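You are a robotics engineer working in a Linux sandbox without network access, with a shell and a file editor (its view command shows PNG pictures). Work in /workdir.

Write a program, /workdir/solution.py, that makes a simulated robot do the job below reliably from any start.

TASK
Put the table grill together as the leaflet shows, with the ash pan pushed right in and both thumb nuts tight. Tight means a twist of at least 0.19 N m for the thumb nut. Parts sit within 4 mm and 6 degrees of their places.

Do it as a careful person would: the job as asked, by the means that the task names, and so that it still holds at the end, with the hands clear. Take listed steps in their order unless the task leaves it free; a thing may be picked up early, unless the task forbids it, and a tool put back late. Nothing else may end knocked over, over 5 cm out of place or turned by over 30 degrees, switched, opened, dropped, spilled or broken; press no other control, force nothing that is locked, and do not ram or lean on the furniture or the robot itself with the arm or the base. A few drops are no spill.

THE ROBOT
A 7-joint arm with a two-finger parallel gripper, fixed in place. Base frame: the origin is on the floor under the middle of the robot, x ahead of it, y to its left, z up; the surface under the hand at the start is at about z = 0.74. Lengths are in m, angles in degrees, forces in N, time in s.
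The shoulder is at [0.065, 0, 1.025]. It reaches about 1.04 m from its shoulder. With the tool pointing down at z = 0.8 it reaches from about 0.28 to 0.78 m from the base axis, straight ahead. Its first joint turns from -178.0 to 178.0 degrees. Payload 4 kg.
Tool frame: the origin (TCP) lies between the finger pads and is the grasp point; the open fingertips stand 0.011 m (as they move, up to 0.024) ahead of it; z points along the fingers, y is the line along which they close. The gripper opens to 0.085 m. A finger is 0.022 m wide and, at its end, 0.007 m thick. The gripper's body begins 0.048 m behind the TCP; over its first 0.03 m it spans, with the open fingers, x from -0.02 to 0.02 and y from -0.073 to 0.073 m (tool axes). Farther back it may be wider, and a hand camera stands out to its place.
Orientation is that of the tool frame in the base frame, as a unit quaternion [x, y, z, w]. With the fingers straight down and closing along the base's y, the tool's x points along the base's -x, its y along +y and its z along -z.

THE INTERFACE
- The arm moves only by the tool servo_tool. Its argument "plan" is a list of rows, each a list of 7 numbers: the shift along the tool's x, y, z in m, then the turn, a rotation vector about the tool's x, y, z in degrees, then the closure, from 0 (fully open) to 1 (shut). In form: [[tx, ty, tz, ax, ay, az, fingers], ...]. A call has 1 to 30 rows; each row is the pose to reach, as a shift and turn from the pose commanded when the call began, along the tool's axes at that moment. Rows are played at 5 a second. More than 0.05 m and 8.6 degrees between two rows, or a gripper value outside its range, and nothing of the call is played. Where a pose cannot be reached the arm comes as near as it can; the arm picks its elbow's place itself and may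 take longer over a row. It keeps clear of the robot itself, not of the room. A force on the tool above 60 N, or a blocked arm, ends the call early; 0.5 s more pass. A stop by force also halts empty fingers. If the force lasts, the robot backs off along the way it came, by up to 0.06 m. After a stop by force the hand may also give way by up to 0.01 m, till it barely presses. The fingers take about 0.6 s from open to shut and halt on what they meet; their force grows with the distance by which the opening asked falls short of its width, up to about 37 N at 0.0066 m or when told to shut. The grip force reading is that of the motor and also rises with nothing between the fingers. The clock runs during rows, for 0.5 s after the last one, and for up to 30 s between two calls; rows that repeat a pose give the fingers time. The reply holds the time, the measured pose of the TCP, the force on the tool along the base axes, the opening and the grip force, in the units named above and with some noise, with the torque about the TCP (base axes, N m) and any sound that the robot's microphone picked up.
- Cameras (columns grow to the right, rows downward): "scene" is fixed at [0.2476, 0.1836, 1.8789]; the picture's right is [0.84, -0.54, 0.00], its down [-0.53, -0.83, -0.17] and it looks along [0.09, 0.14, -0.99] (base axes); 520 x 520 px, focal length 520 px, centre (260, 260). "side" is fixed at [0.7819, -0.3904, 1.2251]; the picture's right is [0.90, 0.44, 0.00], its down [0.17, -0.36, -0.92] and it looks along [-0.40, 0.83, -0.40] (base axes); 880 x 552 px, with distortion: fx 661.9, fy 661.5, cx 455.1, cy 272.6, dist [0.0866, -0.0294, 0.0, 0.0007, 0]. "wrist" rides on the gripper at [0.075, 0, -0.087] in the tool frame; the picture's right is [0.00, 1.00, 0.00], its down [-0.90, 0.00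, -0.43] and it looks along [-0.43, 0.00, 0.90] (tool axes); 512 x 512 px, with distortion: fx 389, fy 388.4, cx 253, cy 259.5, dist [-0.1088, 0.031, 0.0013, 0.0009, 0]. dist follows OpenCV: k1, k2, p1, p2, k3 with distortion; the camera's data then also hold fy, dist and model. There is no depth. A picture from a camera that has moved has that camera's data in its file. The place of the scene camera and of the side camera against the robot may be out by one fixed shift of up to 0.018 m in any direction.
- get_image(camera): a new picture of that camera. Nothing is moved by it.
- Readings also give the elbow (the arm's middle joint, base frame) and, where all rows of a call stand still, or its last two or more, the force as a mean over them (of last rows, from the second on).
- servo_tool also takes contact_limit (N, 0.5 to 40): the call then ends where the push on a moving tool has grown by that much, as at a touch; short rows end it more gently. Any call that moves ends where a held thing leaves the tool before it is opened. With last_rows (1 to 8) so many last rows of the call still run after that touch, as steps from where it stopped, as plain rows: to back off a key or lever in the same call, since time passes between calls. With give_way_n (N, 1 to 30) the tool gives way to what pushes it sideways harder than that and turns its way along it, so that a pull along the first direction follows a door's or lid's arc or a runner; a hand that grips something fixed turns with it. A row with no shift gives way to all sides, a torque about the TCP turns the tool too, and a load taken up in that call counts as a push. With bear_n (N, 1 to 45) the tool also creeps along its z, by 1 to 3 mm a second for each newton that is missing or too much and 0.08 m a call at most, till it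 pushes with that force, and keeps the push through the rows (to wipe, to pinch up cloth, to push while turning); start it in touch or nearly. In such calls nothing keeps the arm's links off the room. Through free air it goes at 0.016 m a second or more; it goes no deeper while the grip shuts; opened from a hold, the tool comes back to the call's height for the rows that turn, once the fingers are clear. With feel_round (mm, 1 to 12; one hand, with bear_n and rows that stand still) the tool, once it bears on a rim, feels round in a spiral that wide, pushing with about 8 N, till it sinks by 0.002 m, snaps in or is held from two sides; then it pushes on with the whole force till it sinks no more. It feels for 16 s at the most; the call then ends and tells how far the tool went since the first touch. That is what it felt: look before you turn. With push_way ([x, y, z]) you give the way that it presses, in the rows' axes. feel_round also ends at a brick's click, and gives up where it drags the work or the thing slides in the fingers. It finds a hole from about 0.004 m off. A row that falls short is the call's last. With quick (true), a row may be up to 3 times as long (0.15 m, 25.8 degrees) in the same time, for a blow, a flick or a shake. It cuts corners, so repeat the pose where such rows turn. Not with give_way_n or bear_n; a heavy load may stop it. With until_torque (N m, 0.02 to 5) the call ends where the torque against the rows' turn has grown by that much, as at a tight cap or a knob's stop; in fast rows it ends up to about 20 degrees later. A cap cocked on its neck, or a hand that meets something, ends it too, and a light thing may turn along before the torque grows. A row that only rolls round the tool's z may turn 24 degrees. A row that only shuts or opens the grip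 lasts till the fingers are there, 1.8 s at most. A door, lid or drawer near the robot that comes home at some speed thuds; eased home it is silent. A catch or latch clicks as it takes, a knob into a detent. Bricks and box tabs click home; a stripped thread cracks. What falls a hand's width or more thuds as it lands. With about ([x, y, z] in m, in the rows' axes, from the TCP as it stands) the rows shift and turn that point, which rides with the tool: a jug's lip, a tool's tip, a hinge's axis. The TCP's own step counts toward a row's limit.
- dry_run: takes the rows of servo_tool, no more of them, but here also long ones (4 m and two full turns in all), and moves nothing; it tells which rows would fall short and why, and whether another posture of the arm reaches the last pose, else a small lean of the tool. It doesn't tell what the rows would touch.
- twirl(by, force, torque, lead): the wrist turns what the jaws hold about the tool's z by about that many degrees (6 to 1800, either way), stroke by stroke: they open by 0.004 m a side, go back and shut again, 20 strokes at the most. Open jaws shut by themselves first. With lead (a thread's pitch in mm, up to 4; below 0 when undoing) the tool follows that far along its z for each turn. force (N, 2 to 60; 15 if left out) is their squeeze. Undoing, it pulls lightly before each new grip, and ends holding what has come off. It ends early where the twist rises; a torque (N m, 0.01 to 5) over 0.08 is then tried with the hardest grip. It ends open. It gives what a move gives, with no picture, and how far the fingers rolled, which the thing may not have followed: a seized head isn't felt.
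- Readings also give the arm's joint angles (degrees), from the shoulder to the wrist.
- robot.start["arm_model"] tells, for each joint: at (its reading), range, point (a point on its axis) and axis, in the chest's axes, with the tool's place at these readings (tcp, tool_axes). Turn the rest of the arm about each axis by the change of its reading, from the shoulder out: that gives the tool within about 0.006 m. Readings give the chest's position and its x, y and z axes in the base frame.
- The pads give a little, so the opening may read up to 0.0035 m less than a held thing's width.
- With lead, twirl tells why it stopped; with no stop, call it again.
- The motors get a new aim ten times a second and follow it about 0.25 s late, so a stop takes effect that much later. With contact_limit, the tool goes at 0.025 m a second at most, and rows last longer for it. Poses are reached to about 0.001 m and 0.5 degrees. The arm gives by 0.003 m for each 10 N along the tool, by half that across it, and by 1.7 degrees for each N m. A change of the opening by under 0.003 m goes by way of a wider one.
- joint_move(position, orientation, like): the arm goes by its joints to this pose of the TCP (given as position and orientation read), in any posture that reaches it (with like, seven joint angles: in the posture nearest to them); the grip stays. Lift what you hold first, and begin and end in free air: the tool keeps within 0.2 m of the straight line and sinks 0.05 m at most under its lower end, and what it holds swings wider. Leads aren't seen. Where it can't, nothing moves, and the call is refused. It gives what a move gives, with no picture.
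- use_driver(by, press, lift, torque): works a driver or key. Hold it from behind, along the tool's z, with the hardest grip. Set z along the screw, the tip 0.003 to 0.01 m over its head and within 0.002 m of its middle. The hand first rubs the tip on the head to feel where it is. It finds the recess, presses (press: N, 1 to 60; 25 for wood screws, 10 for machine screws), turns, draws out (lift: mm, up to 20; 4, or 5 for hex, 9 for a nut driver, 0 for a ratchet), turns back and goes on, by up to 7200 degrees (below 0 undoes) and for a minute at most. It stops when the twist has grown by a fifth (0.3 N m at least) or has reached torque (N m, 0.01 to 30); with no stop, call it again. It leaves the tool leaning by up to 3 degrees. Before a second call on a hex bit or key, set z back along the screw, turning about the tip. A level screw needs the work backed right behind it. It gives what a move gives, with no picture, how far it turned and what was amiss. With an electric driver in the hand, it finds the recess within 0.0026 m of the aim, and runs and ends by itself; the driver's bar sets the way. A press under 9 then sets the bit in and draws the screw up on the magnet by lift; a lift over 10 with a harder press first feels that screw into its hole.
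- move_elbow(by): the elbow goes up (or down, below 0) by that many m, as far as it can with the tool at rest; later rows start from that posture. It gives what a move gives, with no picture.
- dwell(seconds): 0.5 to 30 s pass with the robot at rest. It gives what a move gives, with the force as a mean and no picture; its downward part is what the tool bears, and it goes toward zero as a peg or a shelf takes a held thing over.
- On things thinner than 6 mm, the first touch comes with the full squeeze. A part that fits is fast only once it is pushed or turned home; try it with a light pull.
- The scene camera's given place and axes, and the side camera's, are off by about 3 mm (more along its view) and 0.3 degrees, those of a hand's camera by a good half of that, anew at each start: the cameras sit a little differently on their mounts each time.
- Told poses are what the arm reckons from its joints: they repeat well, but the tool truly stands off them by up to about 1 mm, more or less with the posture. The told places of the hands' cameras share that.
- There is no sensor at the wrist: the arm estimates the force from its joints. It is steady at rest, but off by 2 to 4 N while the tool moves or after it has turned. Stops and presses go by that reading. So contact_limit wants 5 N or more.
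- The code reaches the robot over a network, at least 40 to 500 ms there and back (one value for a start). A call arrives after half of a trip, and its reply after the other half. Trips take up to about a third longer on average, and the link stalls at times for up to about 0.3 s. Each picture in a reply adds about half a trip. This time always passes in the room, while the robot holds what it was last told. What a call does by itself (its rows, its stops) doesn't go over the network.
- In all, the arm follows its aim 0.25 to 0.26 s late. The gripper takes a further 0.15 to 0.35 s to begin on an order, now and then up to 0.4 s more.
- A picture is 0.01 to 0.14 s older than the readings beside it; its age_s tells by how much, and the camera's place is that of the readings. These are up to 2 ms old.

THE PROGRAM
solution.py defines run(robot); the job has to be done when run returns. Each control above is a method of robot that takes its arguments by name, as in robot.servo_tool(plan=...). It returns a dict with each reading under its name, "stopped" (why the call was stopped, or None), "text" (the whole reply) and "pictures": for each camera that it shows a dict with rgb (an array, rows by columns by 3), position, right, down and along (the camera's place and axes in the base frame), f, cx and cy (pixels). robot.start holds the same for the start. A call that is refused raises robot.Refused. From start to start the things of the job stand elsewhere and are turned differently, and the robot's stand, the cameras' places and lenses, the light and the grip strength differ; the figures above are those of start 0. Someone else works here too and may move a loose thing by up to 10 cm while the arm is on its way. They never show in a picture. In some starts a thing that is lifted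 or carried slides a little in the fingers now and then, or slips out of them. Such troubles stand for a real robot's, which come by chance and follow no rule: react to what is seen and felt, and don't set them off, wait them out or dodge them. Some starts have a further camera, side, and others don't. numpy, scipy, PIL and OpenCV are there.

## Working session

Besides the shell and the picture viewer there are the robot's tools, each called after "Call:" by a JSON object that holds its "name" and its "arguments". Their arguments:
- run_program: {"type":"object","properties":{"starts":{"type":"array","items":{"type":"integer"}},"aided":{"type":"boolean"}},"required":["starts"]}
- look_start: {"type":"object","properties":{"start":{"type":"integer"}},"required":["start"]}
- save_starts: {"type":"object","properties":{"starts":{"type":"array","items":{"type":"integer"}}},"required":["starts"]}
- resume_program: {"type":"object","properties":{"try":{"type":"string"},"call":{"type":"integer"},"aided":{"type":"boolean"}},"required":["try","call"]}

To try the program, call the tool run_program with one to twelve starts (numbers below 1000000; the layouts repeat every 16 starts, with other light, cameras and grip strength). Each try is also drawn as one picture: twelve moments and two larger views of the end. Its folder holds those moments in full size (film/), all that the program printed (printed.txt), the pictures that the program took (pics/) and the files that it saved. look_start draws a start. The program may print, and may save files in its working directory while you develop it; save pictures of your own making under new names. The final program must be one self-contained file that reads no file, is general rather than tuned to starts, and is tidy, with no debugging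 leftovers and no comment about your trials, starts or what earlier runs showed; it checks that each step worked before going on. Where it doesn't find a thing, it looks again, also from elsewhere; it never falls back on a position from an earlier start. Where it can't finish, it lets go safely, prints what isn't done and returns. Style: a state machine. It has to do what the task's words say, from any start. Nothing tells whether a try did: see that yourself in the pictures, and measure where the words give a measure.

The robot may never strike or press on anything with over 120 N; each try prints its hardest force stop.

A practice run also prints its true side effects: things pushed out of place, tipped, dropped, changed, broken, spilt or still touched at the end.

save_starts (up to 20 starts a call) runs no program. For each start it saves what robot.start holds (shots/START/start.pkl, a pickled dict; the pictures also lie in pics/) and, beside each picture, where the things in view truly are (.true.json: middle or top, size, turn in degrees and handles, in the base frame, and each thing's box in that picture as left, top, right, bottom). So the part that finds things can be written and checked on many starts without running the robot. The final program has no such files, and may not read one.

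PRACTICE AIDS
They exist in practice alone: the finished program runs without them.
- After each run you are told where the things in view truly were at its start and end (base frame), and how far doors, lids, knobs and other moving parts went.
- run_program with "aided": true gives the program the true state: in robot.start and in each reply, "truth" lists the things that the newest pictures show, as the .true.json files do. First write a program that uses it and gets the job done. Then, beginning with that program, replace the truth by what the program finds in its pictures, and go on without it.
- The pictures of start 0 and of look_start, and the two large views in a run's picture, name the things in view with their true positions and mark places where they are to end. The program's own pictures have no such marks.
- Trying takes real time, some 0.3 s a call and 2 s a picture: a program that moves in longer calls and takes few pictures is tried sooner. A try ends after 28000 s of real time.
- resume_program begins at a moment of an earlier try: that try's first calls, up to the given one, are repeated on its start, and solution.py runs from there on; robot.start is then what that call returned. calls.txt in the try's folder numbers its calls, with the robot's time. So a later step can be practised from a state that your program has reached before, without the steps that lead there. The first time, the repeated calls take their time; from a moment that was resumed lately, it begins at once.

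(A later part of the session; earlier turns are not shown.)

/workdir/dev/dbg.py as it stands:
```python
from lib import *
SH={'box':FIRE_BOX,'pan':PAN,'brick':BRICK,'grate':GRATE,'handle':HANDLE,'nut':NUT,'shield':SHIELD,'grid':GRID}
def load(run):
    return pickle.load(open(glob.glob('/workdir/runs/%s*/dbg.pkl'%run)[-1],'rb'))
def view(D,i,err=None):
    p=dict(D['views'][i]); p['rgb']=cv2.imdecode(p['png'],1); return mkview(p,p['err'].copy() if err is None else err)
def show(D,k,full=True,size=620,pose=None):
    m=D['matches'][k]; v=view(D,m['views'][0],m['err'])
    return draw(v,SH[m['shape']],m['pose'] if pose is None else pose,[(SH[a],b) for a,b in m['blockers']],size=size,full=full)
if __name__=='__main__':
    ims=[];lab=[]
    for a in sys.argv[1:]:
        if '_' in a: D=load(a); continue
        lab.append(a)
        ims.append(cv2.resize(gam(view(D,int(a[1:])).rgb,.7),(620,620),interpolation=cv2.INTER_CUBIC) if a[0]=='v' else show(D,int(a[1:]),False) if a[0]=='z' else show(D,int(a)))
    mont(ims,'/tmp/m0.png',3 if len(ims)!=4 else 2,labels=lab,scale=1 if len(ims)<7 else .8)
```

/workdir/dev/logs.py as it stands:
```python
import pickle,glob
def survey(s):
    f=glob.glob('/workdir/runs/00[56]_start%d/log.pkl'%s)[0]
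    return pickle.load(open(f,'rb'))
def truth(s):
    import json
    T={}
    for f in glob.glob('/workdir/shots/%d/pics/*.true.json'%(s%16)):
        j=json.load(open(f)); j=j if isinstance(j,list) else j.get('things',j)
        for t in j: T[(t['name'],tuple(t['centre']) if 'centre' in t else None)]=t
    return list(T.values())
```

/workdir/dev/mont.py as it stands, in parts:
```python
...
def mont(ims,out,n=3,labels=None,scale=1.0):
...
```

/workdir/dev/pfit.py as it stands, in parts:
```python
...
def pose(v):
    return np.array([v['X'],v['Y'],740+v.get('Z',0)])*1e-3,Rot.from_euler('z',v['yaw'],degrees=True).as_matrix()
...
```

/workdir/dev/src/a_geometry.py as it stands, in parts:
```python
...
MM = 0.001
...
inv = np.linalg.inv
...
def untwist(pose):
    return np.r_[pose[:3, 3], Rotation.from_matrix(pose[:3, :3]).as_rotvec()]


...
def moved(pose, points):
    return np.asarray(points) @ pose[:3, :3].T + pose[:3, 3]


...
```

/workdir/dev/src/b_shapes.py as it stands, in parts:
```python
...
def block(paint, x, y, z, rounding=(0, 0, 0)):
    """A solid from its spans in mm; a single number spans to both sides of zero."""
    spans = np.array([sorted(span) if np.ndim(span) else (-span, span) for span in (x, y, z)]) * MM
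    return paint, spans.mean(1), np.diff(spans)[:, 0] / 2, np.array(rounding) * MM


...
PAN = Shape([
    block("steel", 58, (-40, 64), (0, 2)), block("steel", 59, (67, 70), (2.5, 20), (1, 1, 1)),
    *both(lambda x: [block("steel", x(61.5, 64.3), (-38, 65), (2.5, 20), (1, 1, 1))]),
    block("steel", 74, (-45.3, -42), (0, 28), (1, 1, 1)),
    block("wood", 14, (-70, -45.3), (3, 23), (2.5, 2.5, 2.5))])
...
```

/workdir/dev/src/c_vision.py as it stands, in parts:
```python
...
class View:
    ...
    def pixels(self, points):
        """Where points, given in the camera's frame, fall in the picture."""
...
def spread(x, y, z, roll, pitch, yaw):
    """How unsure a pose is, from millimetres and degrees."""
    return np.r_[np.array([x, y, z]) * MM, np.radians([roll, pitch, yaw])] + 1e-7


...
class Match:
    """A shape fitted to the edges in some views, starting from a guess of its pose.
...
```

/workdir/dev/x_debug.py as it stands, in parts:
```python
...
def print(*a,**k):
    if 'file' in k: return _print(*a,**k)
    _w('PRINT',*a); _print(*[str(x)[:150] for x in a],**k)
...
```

```bash
cd /workdir/runs/007_start30; ls; grep -v "^ *[0-9.]* *#" trace.txt | cut -c1-200 | sed -n 45,140p
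```

```text
calls.txt
dbg.pkl
film
film.png
pics
printed.txt
solution.py
trace.txt
  98.5   view 15
 101.5   view 16
 104.4   view 17
 107.6   view 18
 107.6   match 26 nut v [8, 9, 7] q0.21 n134 merit 0.43 d [-7.08 -1.77  0.    0.   -0.   -0.02] at [269.92 126.26 740.    14.98]
 107.6   match 27 nut v [12, 4, 2] q0.43 n72 merit 0.38 d [-3.16  1.74 -0.   -0.   -0.    0.  ] at [748.8  218.67 740.    15.  ]
 113.1   view 19
 115.8   view 20
 118.6   view 21
 121.4   view 22
 124.1   view 23
 126.9   view 24
 129.7   view 25
 132.4   view 26
 135.2   view 27
 135.2   match 28 nut v [9, 25, 24] q0.69 n325 merit 0.84 d [ 0.47 -0.05  0.    0.   -0.    0.18] at [368.77 189.75 740.     0.18]
 135.2   match 29 nut v [12, 26, 4] q0.44 n108 merit 0.44 d [-3.89  2.31 -0.    0.    0.    0.08] at [727.94 143.02 740.    15.08]
 135.2 STATE choose  place None grip 
 135.2 STATE arrange  place None grip 
 135.2 STATE plan_step  place None grip 
 135.2 STATE fetch ash pan place 0 grip 
 153.5   view 28
 153.5   match 30 pan v [28] q0.61 n293 merit 1.11 d [-0.35  0.27  0.    0.    0.   -1.  ] at [547.1  175.95 740.   -48.22]
 166.0   view 29
 166.0   match 31 pan v [29] q0.56 n91  d [ 1.05  0.26 -0.67 -0.84 -0.72 -0.36] at [545.63 175.16 778.15 -47.67]
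 166.0 STATE line_up ash pan place 0 grip (-24, 28)
 174.9   view 30
 174.9   match 32 pan v [30] q0.51 n95  d [-0.12 -0.12 -1.1   0.06  0.87  0.09] at [470.   254.29 765.08  49.23]
 174.9   match 33 box v [30] q0.00 n0  d [ 0. -0.  0.  0. -0.  0.] at [361.85 347.68 740.    49.26]
 174.9 PRINT line_up: the fire box is not where it was
 174.9 STATE recover ash pan place 0 grip (-24, 28)
 178.7 STATE seek ash pan place 0 grip (-24, 28)
 187.0   view 31
 187.0   match 34 pan v [31] q0.50 n574 merit 0.97 d [-1.85  1.39 -0.   -0.   -0.    1.86] at [467.73 257.87 740.    49.07]
 187.0 STATE choose ash pan place 0 grip (-24, 28)
 187.0 STATE arrange ash pan place 0 grip (-24, 28)
 187.0 STATE plan_step ash pan place 0 grip 
 187.0 STATE fetch ash pan place 0 grip 
 198.7   view 32
 198.7   match 35 pan v [32] q0.50 n295 merit 0.97 d [-2.21  0.42  0.    0.   -0.    1.7 ] at [469.92 256.53 740.    48.92]
 210.4 PRINT fetch: the fingers did not close on the part
 210.4 STATE recover ash pan place 0 grip (-24, 28)
 214.3 STATE seek ash pan place 0 grip (-24, 28)
 222.8   view 33
 222.8   match 36 pan v [33] q0.52 n482 merit 1.02 d [-2.82 -0.28 -0.    0.   -0.    1.37] at [532.21 194.27 740.    48.58]
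 222.8 STATE choose ash pan place 0 grip (-24, 28)
 222.8 STATE arrange ash pan place 0 grip (-24, 28)
 222.8 STATE plan_step ash pan place 0 grip 
 222.8 STATE fetch ash pan place 0 grip 
 235.1   view 34
 235.1   match 37 pan v [34] q0.56 n293 merit 1.01 d [-0.33  0.41  0.    0.    0.    1.39] at [531.69 194.31 740.    48.61]
 246.6   view 35
 246.6   match 38 pan v [35] q0.56 n90  d [ 0.6  -0.15 -0.42  0.69 -0.48 -0.14] at [533.31 194.   778.06  48.3 ]
 246.6 STATE line_up ash pan place 0 grip (-24, 28)
 251.8   view 36
 251.8   match 39 pan v [36] q0.58 n90  d [ 0.12 -0.05  0.02 -0.08  0.21  0.18] at [469.14 255.36 764.46  48.95]
 251.8   match 40 box v [36] q0.00 n0  d [ 0.  3.  0.  0. -0.  0.] at [359.58 349.63 740.    49.26]
 251.8 PRINT line_up: the fire box is not where it was
 251.8 STATE recover ash pan place 0 grip (-24, 28)
 255.4 STATE seek ash pan place 0 grip (-24, 28)
 264.0   view 37
 264.0   match 41 pan v [37] q0.46 n573 merit 0.92 d [ 2.01  3.14  0.   -0.    0.    2.35] at [468.2  258.97 740.    49.56]
 264.0 STATE choose ash pan place 0 grip (-24, 28)
 264.0 STATE arrange ash pan place 0 grip (-24, 28)
 264.0 STATE plan_step ash pan place 0 grip 
 264.0 STATE fetch ash pan place 0 grip 
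 275.4   view 38
 275.4   match 42 pan v [38] q0.49 n299 merit 0.95 d [-1.81  2.58  0.    0.   -0.    2.09] at [469.08 255.4  740.    49.31]
 286.8   view 39
 286.8   match 43 pan v [39] q0.61 n97  d [ 1.23 -0.25 -0.53 -0.05 -0.57 -0.29] at [469.94 254.79 778.43  49.58]
 286.8 STATE line_up ash pan place 0 grip (-24, 28)
 290.9   view 40
 290.9   match 44 pan v [40] q0.59 n93  d [-0.03 -0.1   0.56  0.27  1.5   0.04] at [469.84 255.12 762.73  48.83]
 290.9   match 45 box v [40] q0.51 n13  d [-0.  -0.8 -0.6  0.  -0.   0. ] at [362.46 347.15 739.4   49.26]
 294.1 STATE slide_in ash pan place 0 grip (-24, 28)
 296.1 STATE back_out ash pan place 0 grip (-24, 28)
 297.8 STATE line_up ash pan place 0 grip (-24, 28)
 297.8   view 41
 297.8   match 46 pan v [41] q0.59 n93  d [-0.06 -0.02 -0.3   0.01  0.02 -0.02] at [470.08 254.48 764.18  49.59]
 297.8   match 47 box v [41] q0.20 n12  d [-0.   -0.01 -0.04  0.    0.   -0.  ] at [362.47 347.14 739.36  49.26]
 297.8 PRINT line_up: the fire box is not where it was
 297.8 STATE recover ash pan place 0 grip (-24, 28)
 301.6 STATE seek ash pan place 0 grip (-24, 28)
 309.6   view 42
 309.6   match 48 pan v [42] q0.55 n575 merit 1.00 d [-0.03  0.09  0.    0.   -0.   -3.18] at [469.99 254.5  740.    49.93]
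 309.6 STATE choose ash pan place 0 grip (-24, 28)
 309.6 STATE arrange ash pan place 0 grip (-24, 28)
 309.6 STATE plan_step ash pan place 0 grip 
 309.6 STATE fetch ash pan place 0 grip 
 322.0   view 43
 322.0   match 49 pan v [43] q0.51 n288 merit 0.95 d [-2.34  3.07  0.    0.   -0.    2.38] at [470.14 254.88 740.    49.59]
 332.2   view 44
 332.2   match 50 pan v [44] q0.65 n89  d [ 0.88 -0.13 -1.53  0.22 -0.76 -0.28] at [471.43 254.25 778.49  49.8 ]
 332.2 STATE line_up ash pan place 0 grip (-24, 28)
 336.3   view 45
 336.3   match 51 pan v [45] q0.57 n88  d [-0.18 -0.05 -0.02  0.14  0.22  0.09] at [470.05 254.66 764.22  49.05]
```

```bash
cd /workdir/dev; cat lib.py mont.py
```

```text
import sys,glob,pickle,time
sys.path.insert(0,'/workdir/dev')
for _f in sorted(glob.glob('/workdir/dev/src/*.py')): exec(compile(open(_f).read(),_f,'exec'))
from mont import *
from logs import *
np.set_printoptions(precision=2,suppress=True,linewidth=170)
def mkview(p,err):
    tool=p['tool'] if 'tool' in p else frame(p['R'],p['tcp'])
    v=View(p,tool,p.get('width',.0853),err); v.rgb=p['rgb']; return v
def draw(view,shape,pose,blockers=(),size=600,g=.7,pad=20,full=False):
    e=Edges(view,shape,pose,pose,blockers,2); U=e.pixels
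    if len(U)==0 or full: x0=y0=0;x1=y1=511
    else: x0,y0=np.clip(U.min(0)-pad,0,511).astype(int); x1,y1=np.clip(U.max(0)+pad,0,511).astype(int)
    s=size/max(x1-x0,y1-y0)
    im=cv2.resize(gam(view.rgb[y0:y1,x0:x1],g),None,fx=s,fy=s,interpolation=cv2.INTER_CUBIC)
    if len(U):
      o,c=e.nearest()
      for u,ee,ww in zip(U,o,c):
        q=((u-[x0,y0]+.5)*s-.5)*16; cv2.circle(im,(int(q[0]),int(q[1])),14,(0,255,0) if abs(ee)<.9 and ww>0.1 else (255,0,0),-1,cv2.LINE_AA,4)
    return im
def xyy(P): return np.r_[P[:2,3]*1e3,(P[2,3]-TABLE)*1e3,yaw_of(P)]
import numpy as np, cv2
def gam(im,g=0.6):
    return (255*(im/255.)**g).astype(np.uint8)
def mont(ims,out,n=3,labels=None,scale=1.0):
    ims=[cv2.resize(i,None,fx=scale,fy=scale,interpolation=cv2.INTER_CUBIC) if scale!=1 else i.copy() for i in ims]
    h=max(i.shape[0] for i in ims);w=max(i.shape[1] for i in ims)
    W=np.zeros((h*((len(ims)+n-1)//n),w*n,3),np.uint8)
    for k,i in enumerate(ims):
        if i.ndim==2: i=np.dstack([i]*3)
        i=np.ascontiguousarray(i)
        if labels is not None: cv2.putText(i,str(labels[k]),(4,16),0,0.55,(255,0,0),2)
        W[h*(k//n):h*(k//n)+i.shape[0],w*(k%n):w*(k%n)+i.shape[1]]=i
    cv2.imwrite(out,W[:,:,::-1])
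```

```bash
cd /workdir/dev; python3 dbg.py 007_start30 30 31 32 40 44 v33
```

```text
(no output)
```

View /tmp/m0.png

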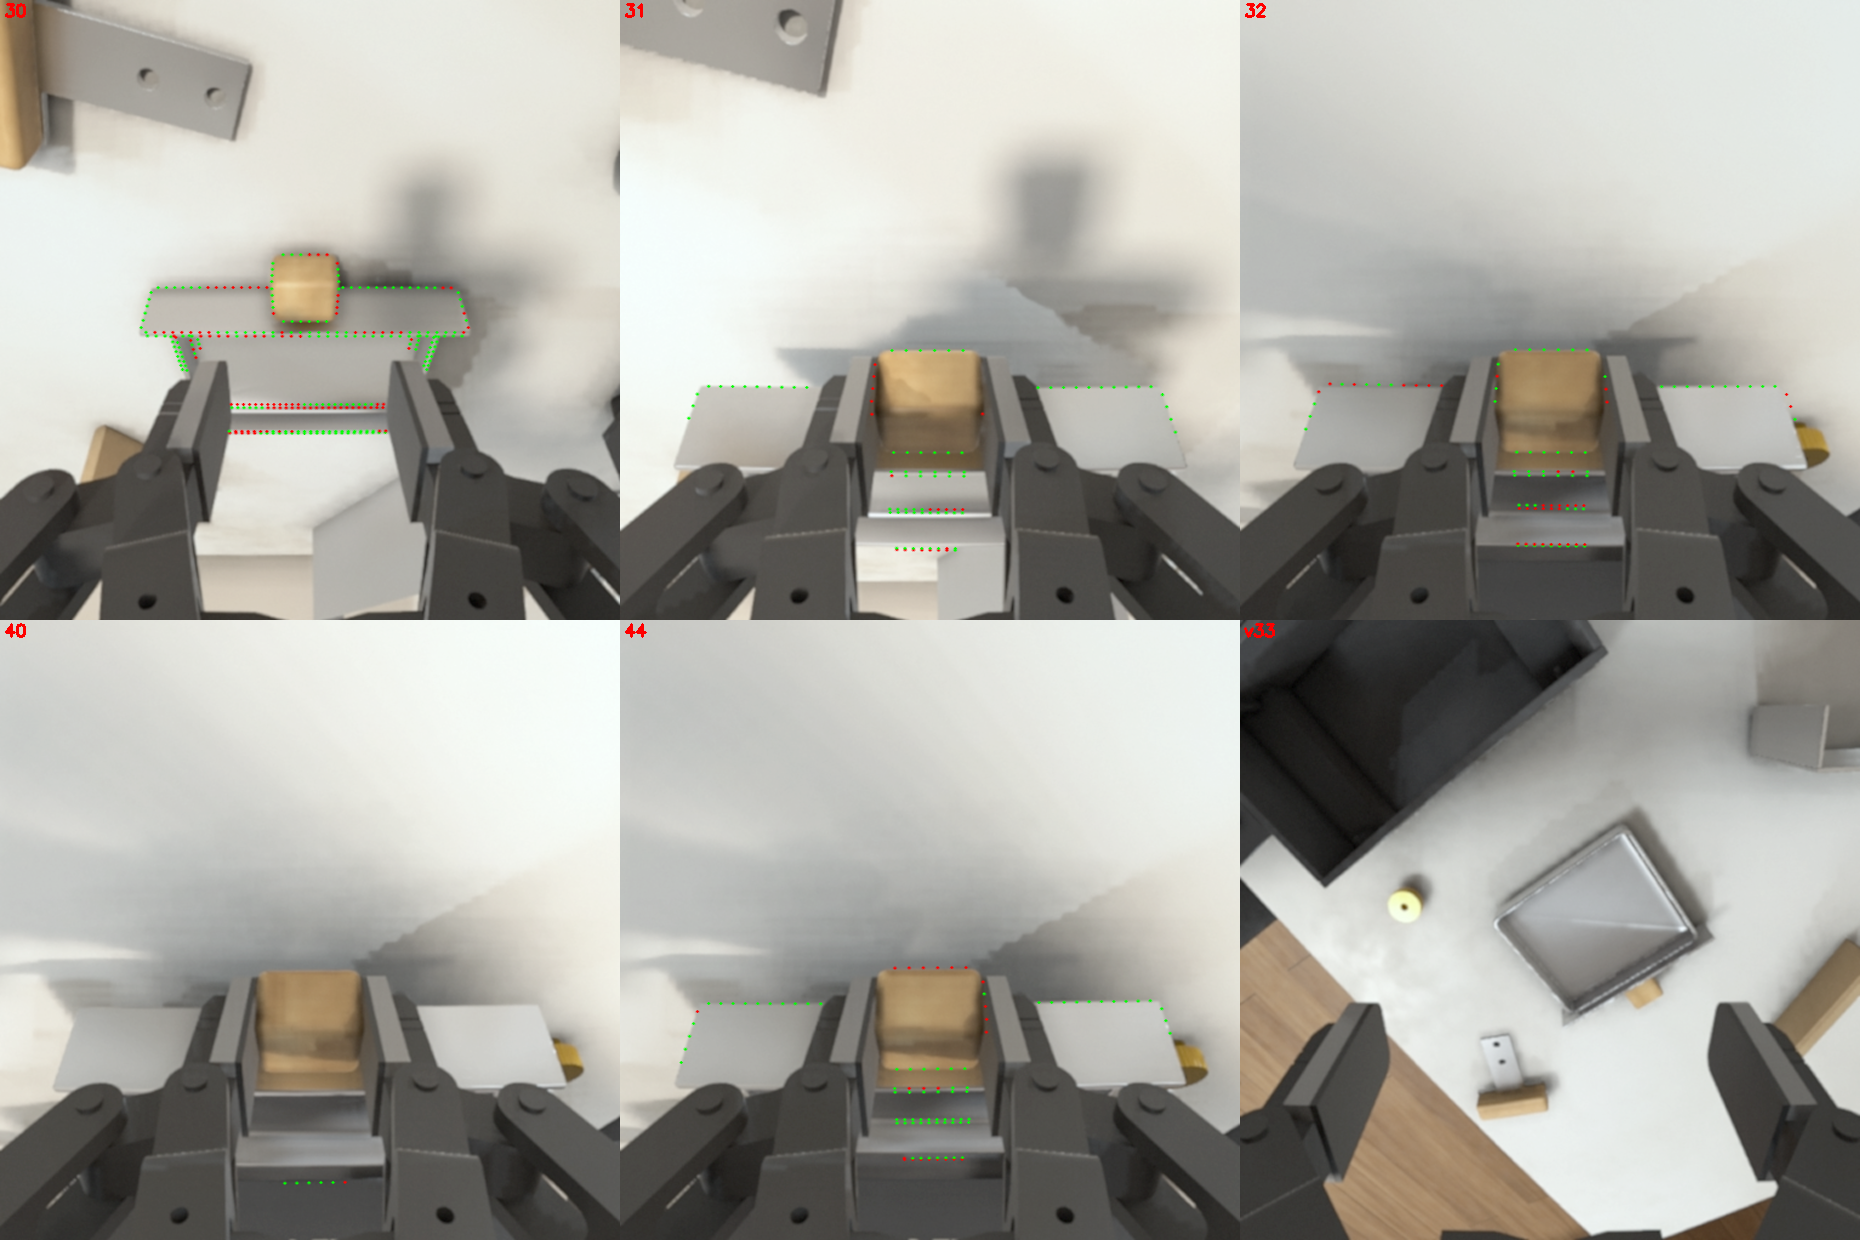

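```bash
cd /workdir/runs/007_start30; grep -n "" trace.txt | sed 's/joints allow a turn[^.]*\.//' | awk -F: '$1>=1' | grep -E "^[0-9]+: *(15[0-9]|16[0-9]|17[0-9]|19[0-9]|20[0-9]|21[0-4]|29[0-9])\.[0-9]" | cut -d: -f2- | cut -c1-260 | head -70
```

```text
 150.5   #58 servo_tool {'plan': 30} p [ 471.7  106.4 1148.7] F [-1.8  0.9 -0.6] w44.4 q [ -46   91   68 -141] |  0, -360.0]
 153.5   #59 servo_tool {'plan': 11} p [469.4 106.9 846.2] F [-0.9  0.8  1.1] w44.4 q [ -32  128    8 -148] |  0, -360.0]
 153.5   view 28
 153.5   match 30 pan v [28] q0.61 n293 merit 1.11 d [-0.35  0.27  0.    0.    0.   -1.  ] at [547.1  175.95 740.   -48.22]
 156.8   #61 servo_tool {'plan': 4} p [481.7 116.7 813.9] F [-1.4 -0.3  0.7] w44.4 q [ -25  127    2 -149] |  0, -360.0]
 160.2   #62 servo_tool {'plan': 13, 'contact_limit': 7.0} p [496.4 130.8 768.6] F [0.5 0.4 1.5] w44.4 q [ -21  125   -4 -148] |  0, -360.0]
 161.4   #63 servo_tool {'plan': 2} p [496.  130.9 768.8] F [1.  1.2 0.3] w44.4 q [ -21  125   -4 -147] |  0, -360.0]
 162.6   #64 servo_tool {'plan': 2} p [496.6 130.  768.8] F [0.7 0.3 0.6] w44.4 q [ -20  126   -5 -148] |  0, -360.0]
 164.0   #65 servo_tool {'plan': 1} p [496.4 129.9 768.8] F [-0.4  0.3  0.2] w27.9 q [ -20  126   -5 -148] |  mean force: [0.31, 0.52, 0.51] 0, -360.0]
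 166.0   #66 servo_tool {'plan': 6} p [496.1 129.7 805.6] F [ 0.2  0.1 -3.2] w27.9 q [ -23  125    2 -148] |  0, -360.0]
 166.0   view 29
 166.0   match 31 pan v [29] q0.56 n91  d [ 1.05  0.26 -0.67 -0.84 -0.72 -0.36] at [545.63 175.16 778.15 -47.67]
 166.0 STATE line_up ash pan place 0 grip (-24, 28)
 173.8   #68 servo_tool {'plan': 30} p [520.1 212.4 793.2] F [-0.5  1.9  1.5] w27.9 q [-52  79  64 -78] |  0, -280.0]
 174.9   #69 servo_tool {'plan': 1} p [520.2 211.1 793.5] F [-0.9  2.9  1.3] w27.9 q [-52  79  65 -78] |  0, -280.0]
 174.9   view 30
 174.9   match 32 pan v [30] q0.51 n95  d [-0.12 -0.12 -1.1   0.06  0.87  0.09] at [470.   254.29 765.08  49.23]
 174.9   match 33 box v [30] q0.00 n0  d [ 0. -0.  0.  0. -0.  0.] at [361.85 347.68 740.    49.26]
 174.9 PRINT line_up: the fire box is not where it was
 174.9 STATE recover ash pan place 0 grip (-24, 28)
 176.8   #71 servo_tool {'plan': 1} p [520.2 211.  794. ] F [0.4 1.9 2.1] w44.4 q [-52  79  65 -78] |  mean force: [0.4, 2.22, 2.0] 0, -280.0]
 178.7   #72 servo_tool {'plan': 5} p [519.8 211.1 853.5] F [-0.2  2.7  2.3] w44.4 q [-55  76  72 -79] |  0, -280.0]
 178.7 STATE seek ash pan place 0 grip (-24, 28)
 192.3   #76 servo_tool {'plan': 1} p [ 465.9  272.8 1011.1] F [ 0.1 -0.3  0.7] w44.4 q [-87  77  96  27] |  mean force: [0.09, -0.39, 0.57] 0, -160.0]
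 198.7   #77 servo_tool {'plan': 28} p [546.  190.4 845.6] F [0.2 1.1 3.4] w44.4 q [-55  70  76 -75] |  0, -280.0]
 198.7   view 32
 198.7   match 35 pan v [32] q0.50 n295 merit 0.97 d [-2.21  0.42  0.    0.   -0.    1.7 ] at [469.92 256.53 740.    48.92]
 201.6   #79 servo_tool {'plan': 4} p [536.8 198.4 814.8] F [-1.   2.2  3.3] w44.4 q [-54  74  71 -76] |  0, -280.0]
 205.0   #80 servo_tool {'plan': 13, 'contact_limit': 7.0} p [520.6 212.2 768.2] F [1.4 0.1 1.3] w44.4 q [-52  78  64 -78] |  0, -280.0]
 206.2   #81 servo_tool {'plan': 2} p [522.  211.1 768.7] F [0.8 0.3 0.1] w44.4 q [-52  78  64 -78] |  0, -280.0]
 207.4   #82 servo_tool {'plan': 2} p [521.2 212.  768.7] F [ 0.4 -0.4 -1.2] w44.4 q [-52  77  65 -78] |  0, -280.0]
 208.6   #83 servo_tool {'plan': 2} p [521.5 211.8 768.5] F [ 0.2  0.8 -0.9] w44.4 q [-52  78  64 -78] |  0, -280.0]
 210.4   #84 servo_tool {'plan': 1} p [522.  211.5 769.8] F [ 0.  -0.9  4.4] w0.0 q [-52  77  65 -78] |  mean force: [0.19, -0.23, 2.73] 0, -280.0]
 210.4 PRINT fetch: the fingers did not close on the part
 210.4 STATE recover ash pan place 0 grip (-24, 28)
 212.5   #85 servo_tool {'plan': 1} p [521.8 211.4 769.7] F [ 0.4 -0.2  0. ] w44.0 q [-52  77  65 -78] |  mean force: [0.35, -0.39, 0.47] 0, -280.0]
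 214.3   #86 servo_tool {'plan': 5} p [521.  211.7 829.1] F [ 0.9 -0.6 -3.2] w44.0 q [-54  76  70 -78] |  0, -280.0]
 214.3 STATE seek ash pan place 0 grip (-24, 28)
 290.9   #115 servo_tool {'plan': 13} p [519.6 210.9 793.5] F [-1.4  1.2 -1.3] w27.9 q [-58  78  68 -82] |  0, -280.0]
 290.9   view 40
 290.9   match 44 pan v [40] q0.59 n93  d [-0.03 -0.1   0.56  0.27  1.5   0.04] at [469.84 255.12 762.73  48.83]
 290.9   match 45 box v [40] q0.51 n13  d [-0.  -0.8 -0.6  0.  -0.   0. ] at [362.46 347.15 739.4   49.26]
 292.9   #117 servo_tool {'plan': 3} p [521.4 210.1 793.4] F [-0.9  0.5 -1.5] w27.9 q [-58  76  70 -80] |  0, -280.0]
 294.1   #118 servo_tool {'plan': 2} p [521.  210.2 792.9] F [-0.7  0.3 -0.8] w27.9 q [-58  76  70 -80] |  0, -280.0]
 294.1 STATE slide_in ash pan place 0 grip (-24, 28)
 296.1   #119 servo_tool {'plan': 29, 'contact_limit': 7.0} p [511.  218.1 793.1] F [ 2.1 -1.3 -2. ] w27.9 q [-57  78  68 -82] | stopped in row 6: the force on the tool changed by as much as was asked; the commanded pose now lies on the row's line, as far alon
 296.1 STATE back_out ash pan place 0 grip (-24, 28)
 297.8   #120 servo_tool {'plan': 4} p [521.  210.7 793.2] F [ 0.3  0.3 -2.1] w27.9 q [-57  76  69 -80] |  0, -280.0]
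 297.8 STATE line_up ash pan place 0 grip (-24, 28)
 297.8   view 41
 297.8   match 46 pan v [41] q0.59 n93  d [-0.06 -0.02 -0.3   0.01  0.02 -0.02] at [470.08 254.48 764.18  49.59]
 297.8   match 47 box v [41] q0.20 n12  d [-0.   -0.01 -0.04  0.    0.   -0.  ] at [362.47 347.14 739.36  49.26]
 297.8 PRINT line_up: the fire box is not where it was
 297.8 STATE recover ash pan place 0 grip (-24, 28)
 299.7   #122 servo_tool {'plan': 1} p [521.1 210.6 793.6] F [-0.2  0.1 -1. ] w44.4 q [-57  76  69 -80] |  mean force: [0.4, 0.13, -1.35] 0, -280.0]
```

```bash
cd /workdir/runs; ls -ld --time-style=full-iso */ | awk '{print $7,$9}' | cut -c1-8,19-60; for d in 005_start16 005_start17 005_start18 005_start19; do ls -l --time-style=full-iso $d/pics 2>/dev/null| sed -n '2p;$p' | awk '{print $7,$9}'; done; tail -3 007_start30/calls.txt | cut -c1-200; grep -E "#119|#62 " 007_start30/trace.txt | cut -c150-700
```

```text
20:04:38 002_start0/
20:11:05 003_start0/
20:18:13 004_start0/
21:56:30 005_start16/
21:56:26 005_start17/
21:56:33 005_start18/
21:56:30 005_start20/
21:59:06 006_start19/
21:58:13 006_start21/
21:58:43 006_start22/
21:58:41 006_start23/
21:59:08 006_start24/
21:59:03 006_start25/
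21:59:07 006_start26/
21:58:18 006_start27/
21:58:42 006_start28/
21:58:38 006_start29/
21:58:17 006_start30/
21:58:12 006_start31/
22:49:37 007_start30/
00:00:00.000000000 000_scene.json
00:00:00.000000000 026_scene.png
00:00:00.000000000 000_scene.json
00:00:00.000000000 024_scene.png
00:00:00.000000000 000_scene.json
00:00:00.000000000 028_scene.png
205 499.6 s get_image
206 503.5 s servo_tool
207 503.8 s get_image
 about the tool's z of: [110.0, -360.0]
e force on the tool changed by as much as was asked; the commanded pose now lies on the row's line, as far along as the tool got joints allow a turn about the tool's z of: [150.0, -280.0] stopped in row 6: the force on the tool changed by as much as was asked; the commanded pose now lies on the row's line, as far along as the tool got
```

```bash
cd /workdir/dev; cat > /tmp/z.py <<'E'
from dbg import *
D=load('007_start30')
ims=[]
for k in (31,32,44):
    m=D['matches'][k]; v=view(D,m['views'][0],m['err'])
    x0,y0,x1,y1=180,280,330,512; s=4
    im=cv2.resize(gam(v.rgb[y0:y1,x0:x1],.7),None,fx=s,fy=s,interpolation=cv2.INTER_CUBIC)
    P=m['guess'] if k!=32 else m['pose']
    for name,pt in dict(fl64=(0,64,2),w67=(0,67,2.5),t67=(0,67,20),t70=(0,70,20),pl42=(0,-42,28),pl45=(0,-45.3,28),kn=(0,-45.3,23),k70=(0,-70,23),k70b=(0,-70,3)).items():
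        u=v.pixels(moved(inv(v.camera)@P,np.array(pt)*MM)); q=((u-[x0,y0]+.5)*s).astype(int)
        cv2.line(im,(q[0]-20,q[1]),(q[0]+20,q[1]),(255,0,0),1); cv2.putText(im,name,(q[0]+25+50*(name in('t70','pl45')),q[1]+4),0,.45,(255,0,0),1)
    ims.append(im)
mont(ims,'/tmp/m0.png')
E
PYTHONPATH=. python3 /tmp/z.py
```

```text
Traceback (most recent call last):
  File "/tmp/z.py", line 1, in <module>
    from dbg import *
  File "/workdir/dev/dbg.py", line 1, in <module>
    from lib import *
  File "/workdir/dev/lib.py", line 3, in <module>
    for _f in sorted(glob.glob('/workdir/dev/src/*.py')): exec(compile(open(_f).read(),_f,'exec'))
                                                          ~~~~^^^^^^^^^^^^^^^^^^^^^^^^^^^^^^^^^^^^
  File "/workdir/dev/src/a_geometry.py", line 10, in <module>
    import cv2
ModuleNotFoundError: No module named 'cv2'
```

View /tmp/m0.png

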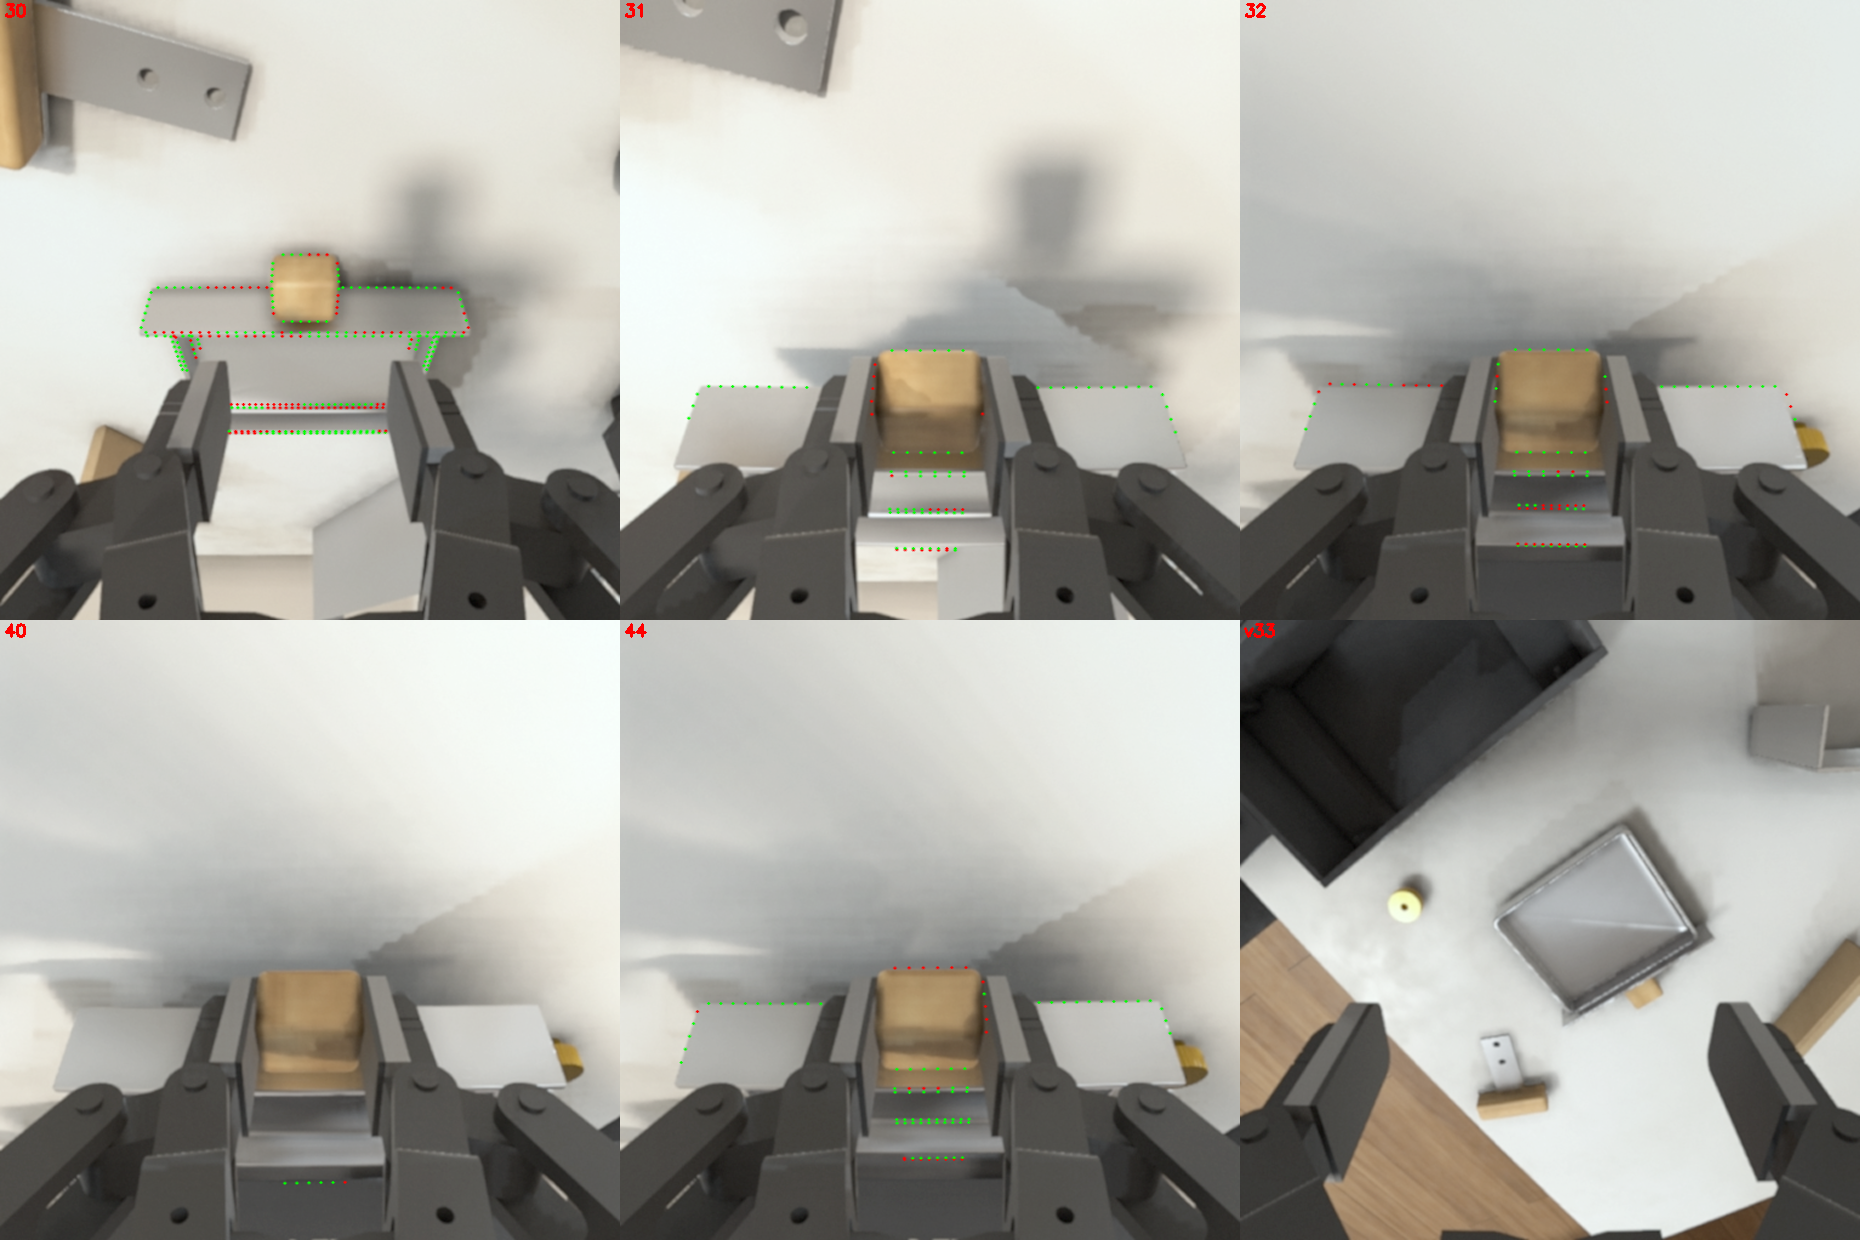

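```bash
cd /workdir/dev; cp /tmp/z.py z.py; python3 z.py
```

```text
(no output)
```

View /tmp/m0.png

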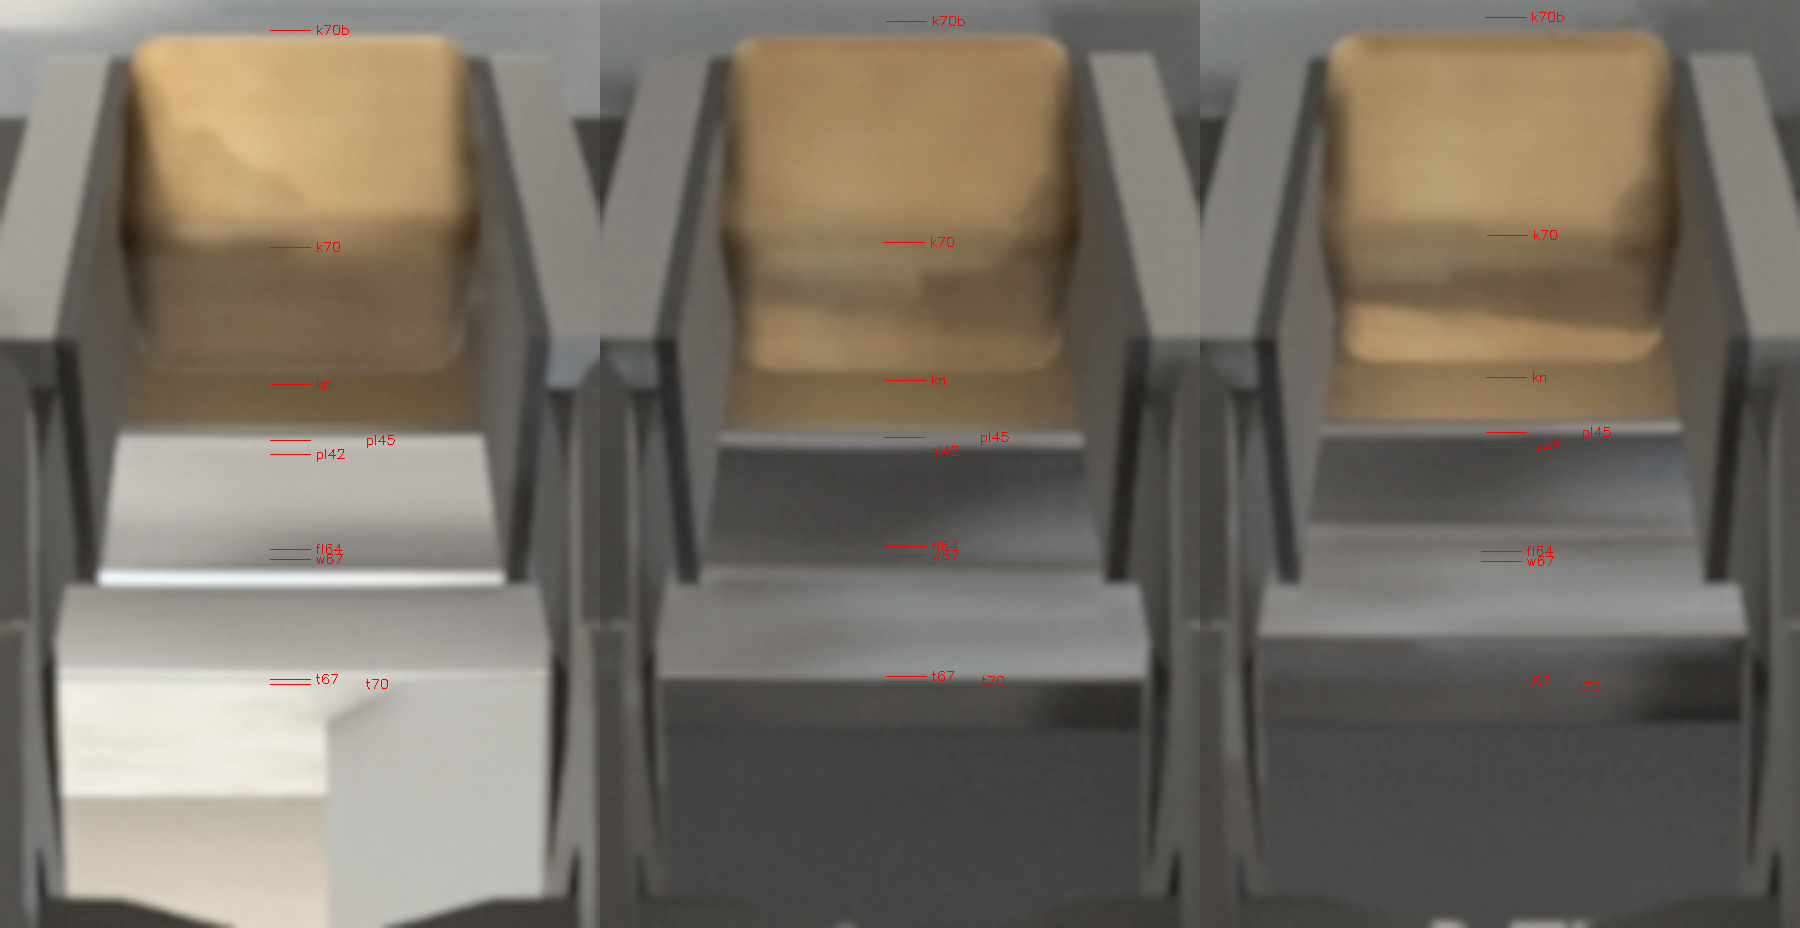

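```bash
cd /workdir/dev; python3 - <<'E'
import re
p='src/b_shapes.py'; s=open(p).read()
s=s.replace('block("steel", 58, (-40, 64), (0, 2)), block("steel", 59, (67, 70), (2.5, 20), (1, 1, 1)),','block("steel", 63, (-43, 68.5), (0, 4), (2, 2, 2)), block("steel", 59, (67, 70), (2.5, 20), (1, 1, 1)),')
open(p,'w').write(s)
E
cat > z.py <<'E'
from dbg import *
D=load('007_start30')
for k,m in enumerate(D['matches']):
    if m['shape']=='pan' and m['about'] is not None and m['unsure'][2]>1e-4:
        v=view(D,m['views'][0],m['err'])
        if m['state']=='fetch': held=inv(v.tool)@m['guess']
        M=Match(PAN,v.tool@held,[v],spread(2.5,.5,2.5,.7,3.5,.7),m['about'])
        A=m['about']; print(k,m['state'],'q%.2f'%M.quality,M.count,untwist(inv(A)@M.pose@inv(v.tool@held)@A)*[1e3,1e3,1e3,57,57,57],'rear z',moved(M.pose,[0,.07,0])[2]*1e3-740)
ims=[]
for i in range(11):
    v=view(D,i,D['matches'][-1]['err']); u=v.pixels(moved(inv(v.camera),np.array([.3688,.1897,.75])))
    if (u>0).all() and (u<512).all():
        x,y=u.astype(int); im=cv2.copyMakeBorder(v.rgb,60,60,60,60,0)[y:y+120,x:x+120]; ims.append(cv2.resize(im,None,fx=2,fy=2)); print(i,u)
mont(ims,'/tmp/m0.png',6)
E
python3 z.py; grep -E "match" ../runs/007_start30/trace.txt | grep nut | cut -c1-170
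```

```text
31 fetch q0.53 71 [-0.16  0.28  0.13 -0.31  0.77  0.01] rear z 35.51692672541583
32 line_up q0.62 74 [ 0.11 -0.12 -0.81  0.01 -0.28 -0.2 ] rear z 24.32987859433183
38 fetch q0.57 71 [ 0.6  -0.19 -0.49  0.52 -0.1  -0.1 ] rear z 38.024757345626085
39 line_up q0.70 70 [ 0.7  -0.27 -0.41  0.42 -0.23  0.  ] rear z 24.27415339392485
43 fetch q0.64 78 [ 1.26 -0.21 -0.61 -0.15 -0.2  -0.16] rear z 38.26832727406929
44 line_up q0.65 74 [ 0.96 -0.14 -0.17  0.24  2.23  0.05] rear z 18.094842262160228
46 line_up q0.59 72 [ 0.93 -0.15 -0.48  0.18  2.21  0.01] rear z 21.147549096524358
50 fetch q0.70 73 [ 0.79 -0.21 -1.58  0.12 -0.36 -0.29] rear z 38.06566916872225
51 line_up q0.59 74 [ 0.34  0.05 -1.12  0.32 -0.54 -0.22] rear z 23.994067500443407
56 fetch q0.59 75 [ 0.37 -0.12 -1.68  0.11 -0.05  0.18] rear z 38.06263640135933
57 line_up q0.65 61 [-0.21 -0.2  -1.71  0.19  0.12  0.18] rear z 22.009030380106424
61 fetch q0.65 77 [ 1.02 -0.16 -0.17 -0.11  0.03 -0.17] rear z 37.377941683179984
62 line_up q0.53 77 [ 1.39 -0.13 -0.54  0.45 -0.13 -0.12] rear z 24.229082983487388
66 fetch q0.60 70 [-0.41  0.04 -0.26  0.19 -0.83 -0.13] rear z 38.186567396693476
67 line_up q0.65 74 [ 0.14 -0.1  -1.15  0.21 -0.13 -0.05] rear z 21.41186421291161
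69 line_up q0.69 67 [-0.11 -0.22 -0.77  0.29 -0.05  0.13] rear z 19.96249399862711
73 fetch q0.58 74 [ 0.64 -0.03 -0.82  0.07 -0.27 -0.07] rear z 38.41942386026483
74 line_up q0.58 74 [ 0.09  0.1  -0.21  0.21 -0.31 -0.24] rear z 19.938775914065445
1 [ 19.83 336.22]
2 [ 63.6  272.74]
3 [ 71.69 183.71]
4 [43.71 70.68]
7 [ 82.8  219.29]
8 [247.67 380.43]
9 [421.06 228.12]
  51.5   match 17 nut v [8, 10, 9] q0.75 n293 merit 1.10 d [-0.04  1.23  0.   -0.   -0.   -0.  ] at [199.66 439.03 740.    -0.  ]
  51.5   match 18 nut v [4, 7, 3] q0.35 n329 merit 0.56 d [-1.54  0.6   0.   -0.   -0.   -0.05] at [746.16 222.4  740.    -0.05]
  51.5   match 19 nut v [8, 9, 7] q0.21 n137 merit 0.43 d [-5.74 -3.64  0.    0.   -0.   -0.02] at [269.96 126.16 740.    -0.02]
 107.6   match 26 nut v [8, 9, 7] q0.21 n134 merit 0.43 d [-7.08 -1.77  0.    0.   -0.   -0.02] at [269.92 126.26 740.    14.98]
 107.6   match 27 nut v [12, 4, 2] q0.43 n72 merit 0.38 d [-3.16  1.74 -0.   -0.   -0.    0.  ] at [748.8  218.67 740.    15.  ]
 135.2   match 28 nut v [9, 25, 24] q0.69 n325 merit 0.84 d [ 0.47 -0.05  0.    0.   -0.    0.18] at [368.77 189.75 740.     0.18]
 135.2   match 29 nut v [12, 26, 4] q0.44 n108 merit 0.44 d [-3.89  2.31 -0.    0.    0.    0.08] at [727.94 143.02 740.    15.08]
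```

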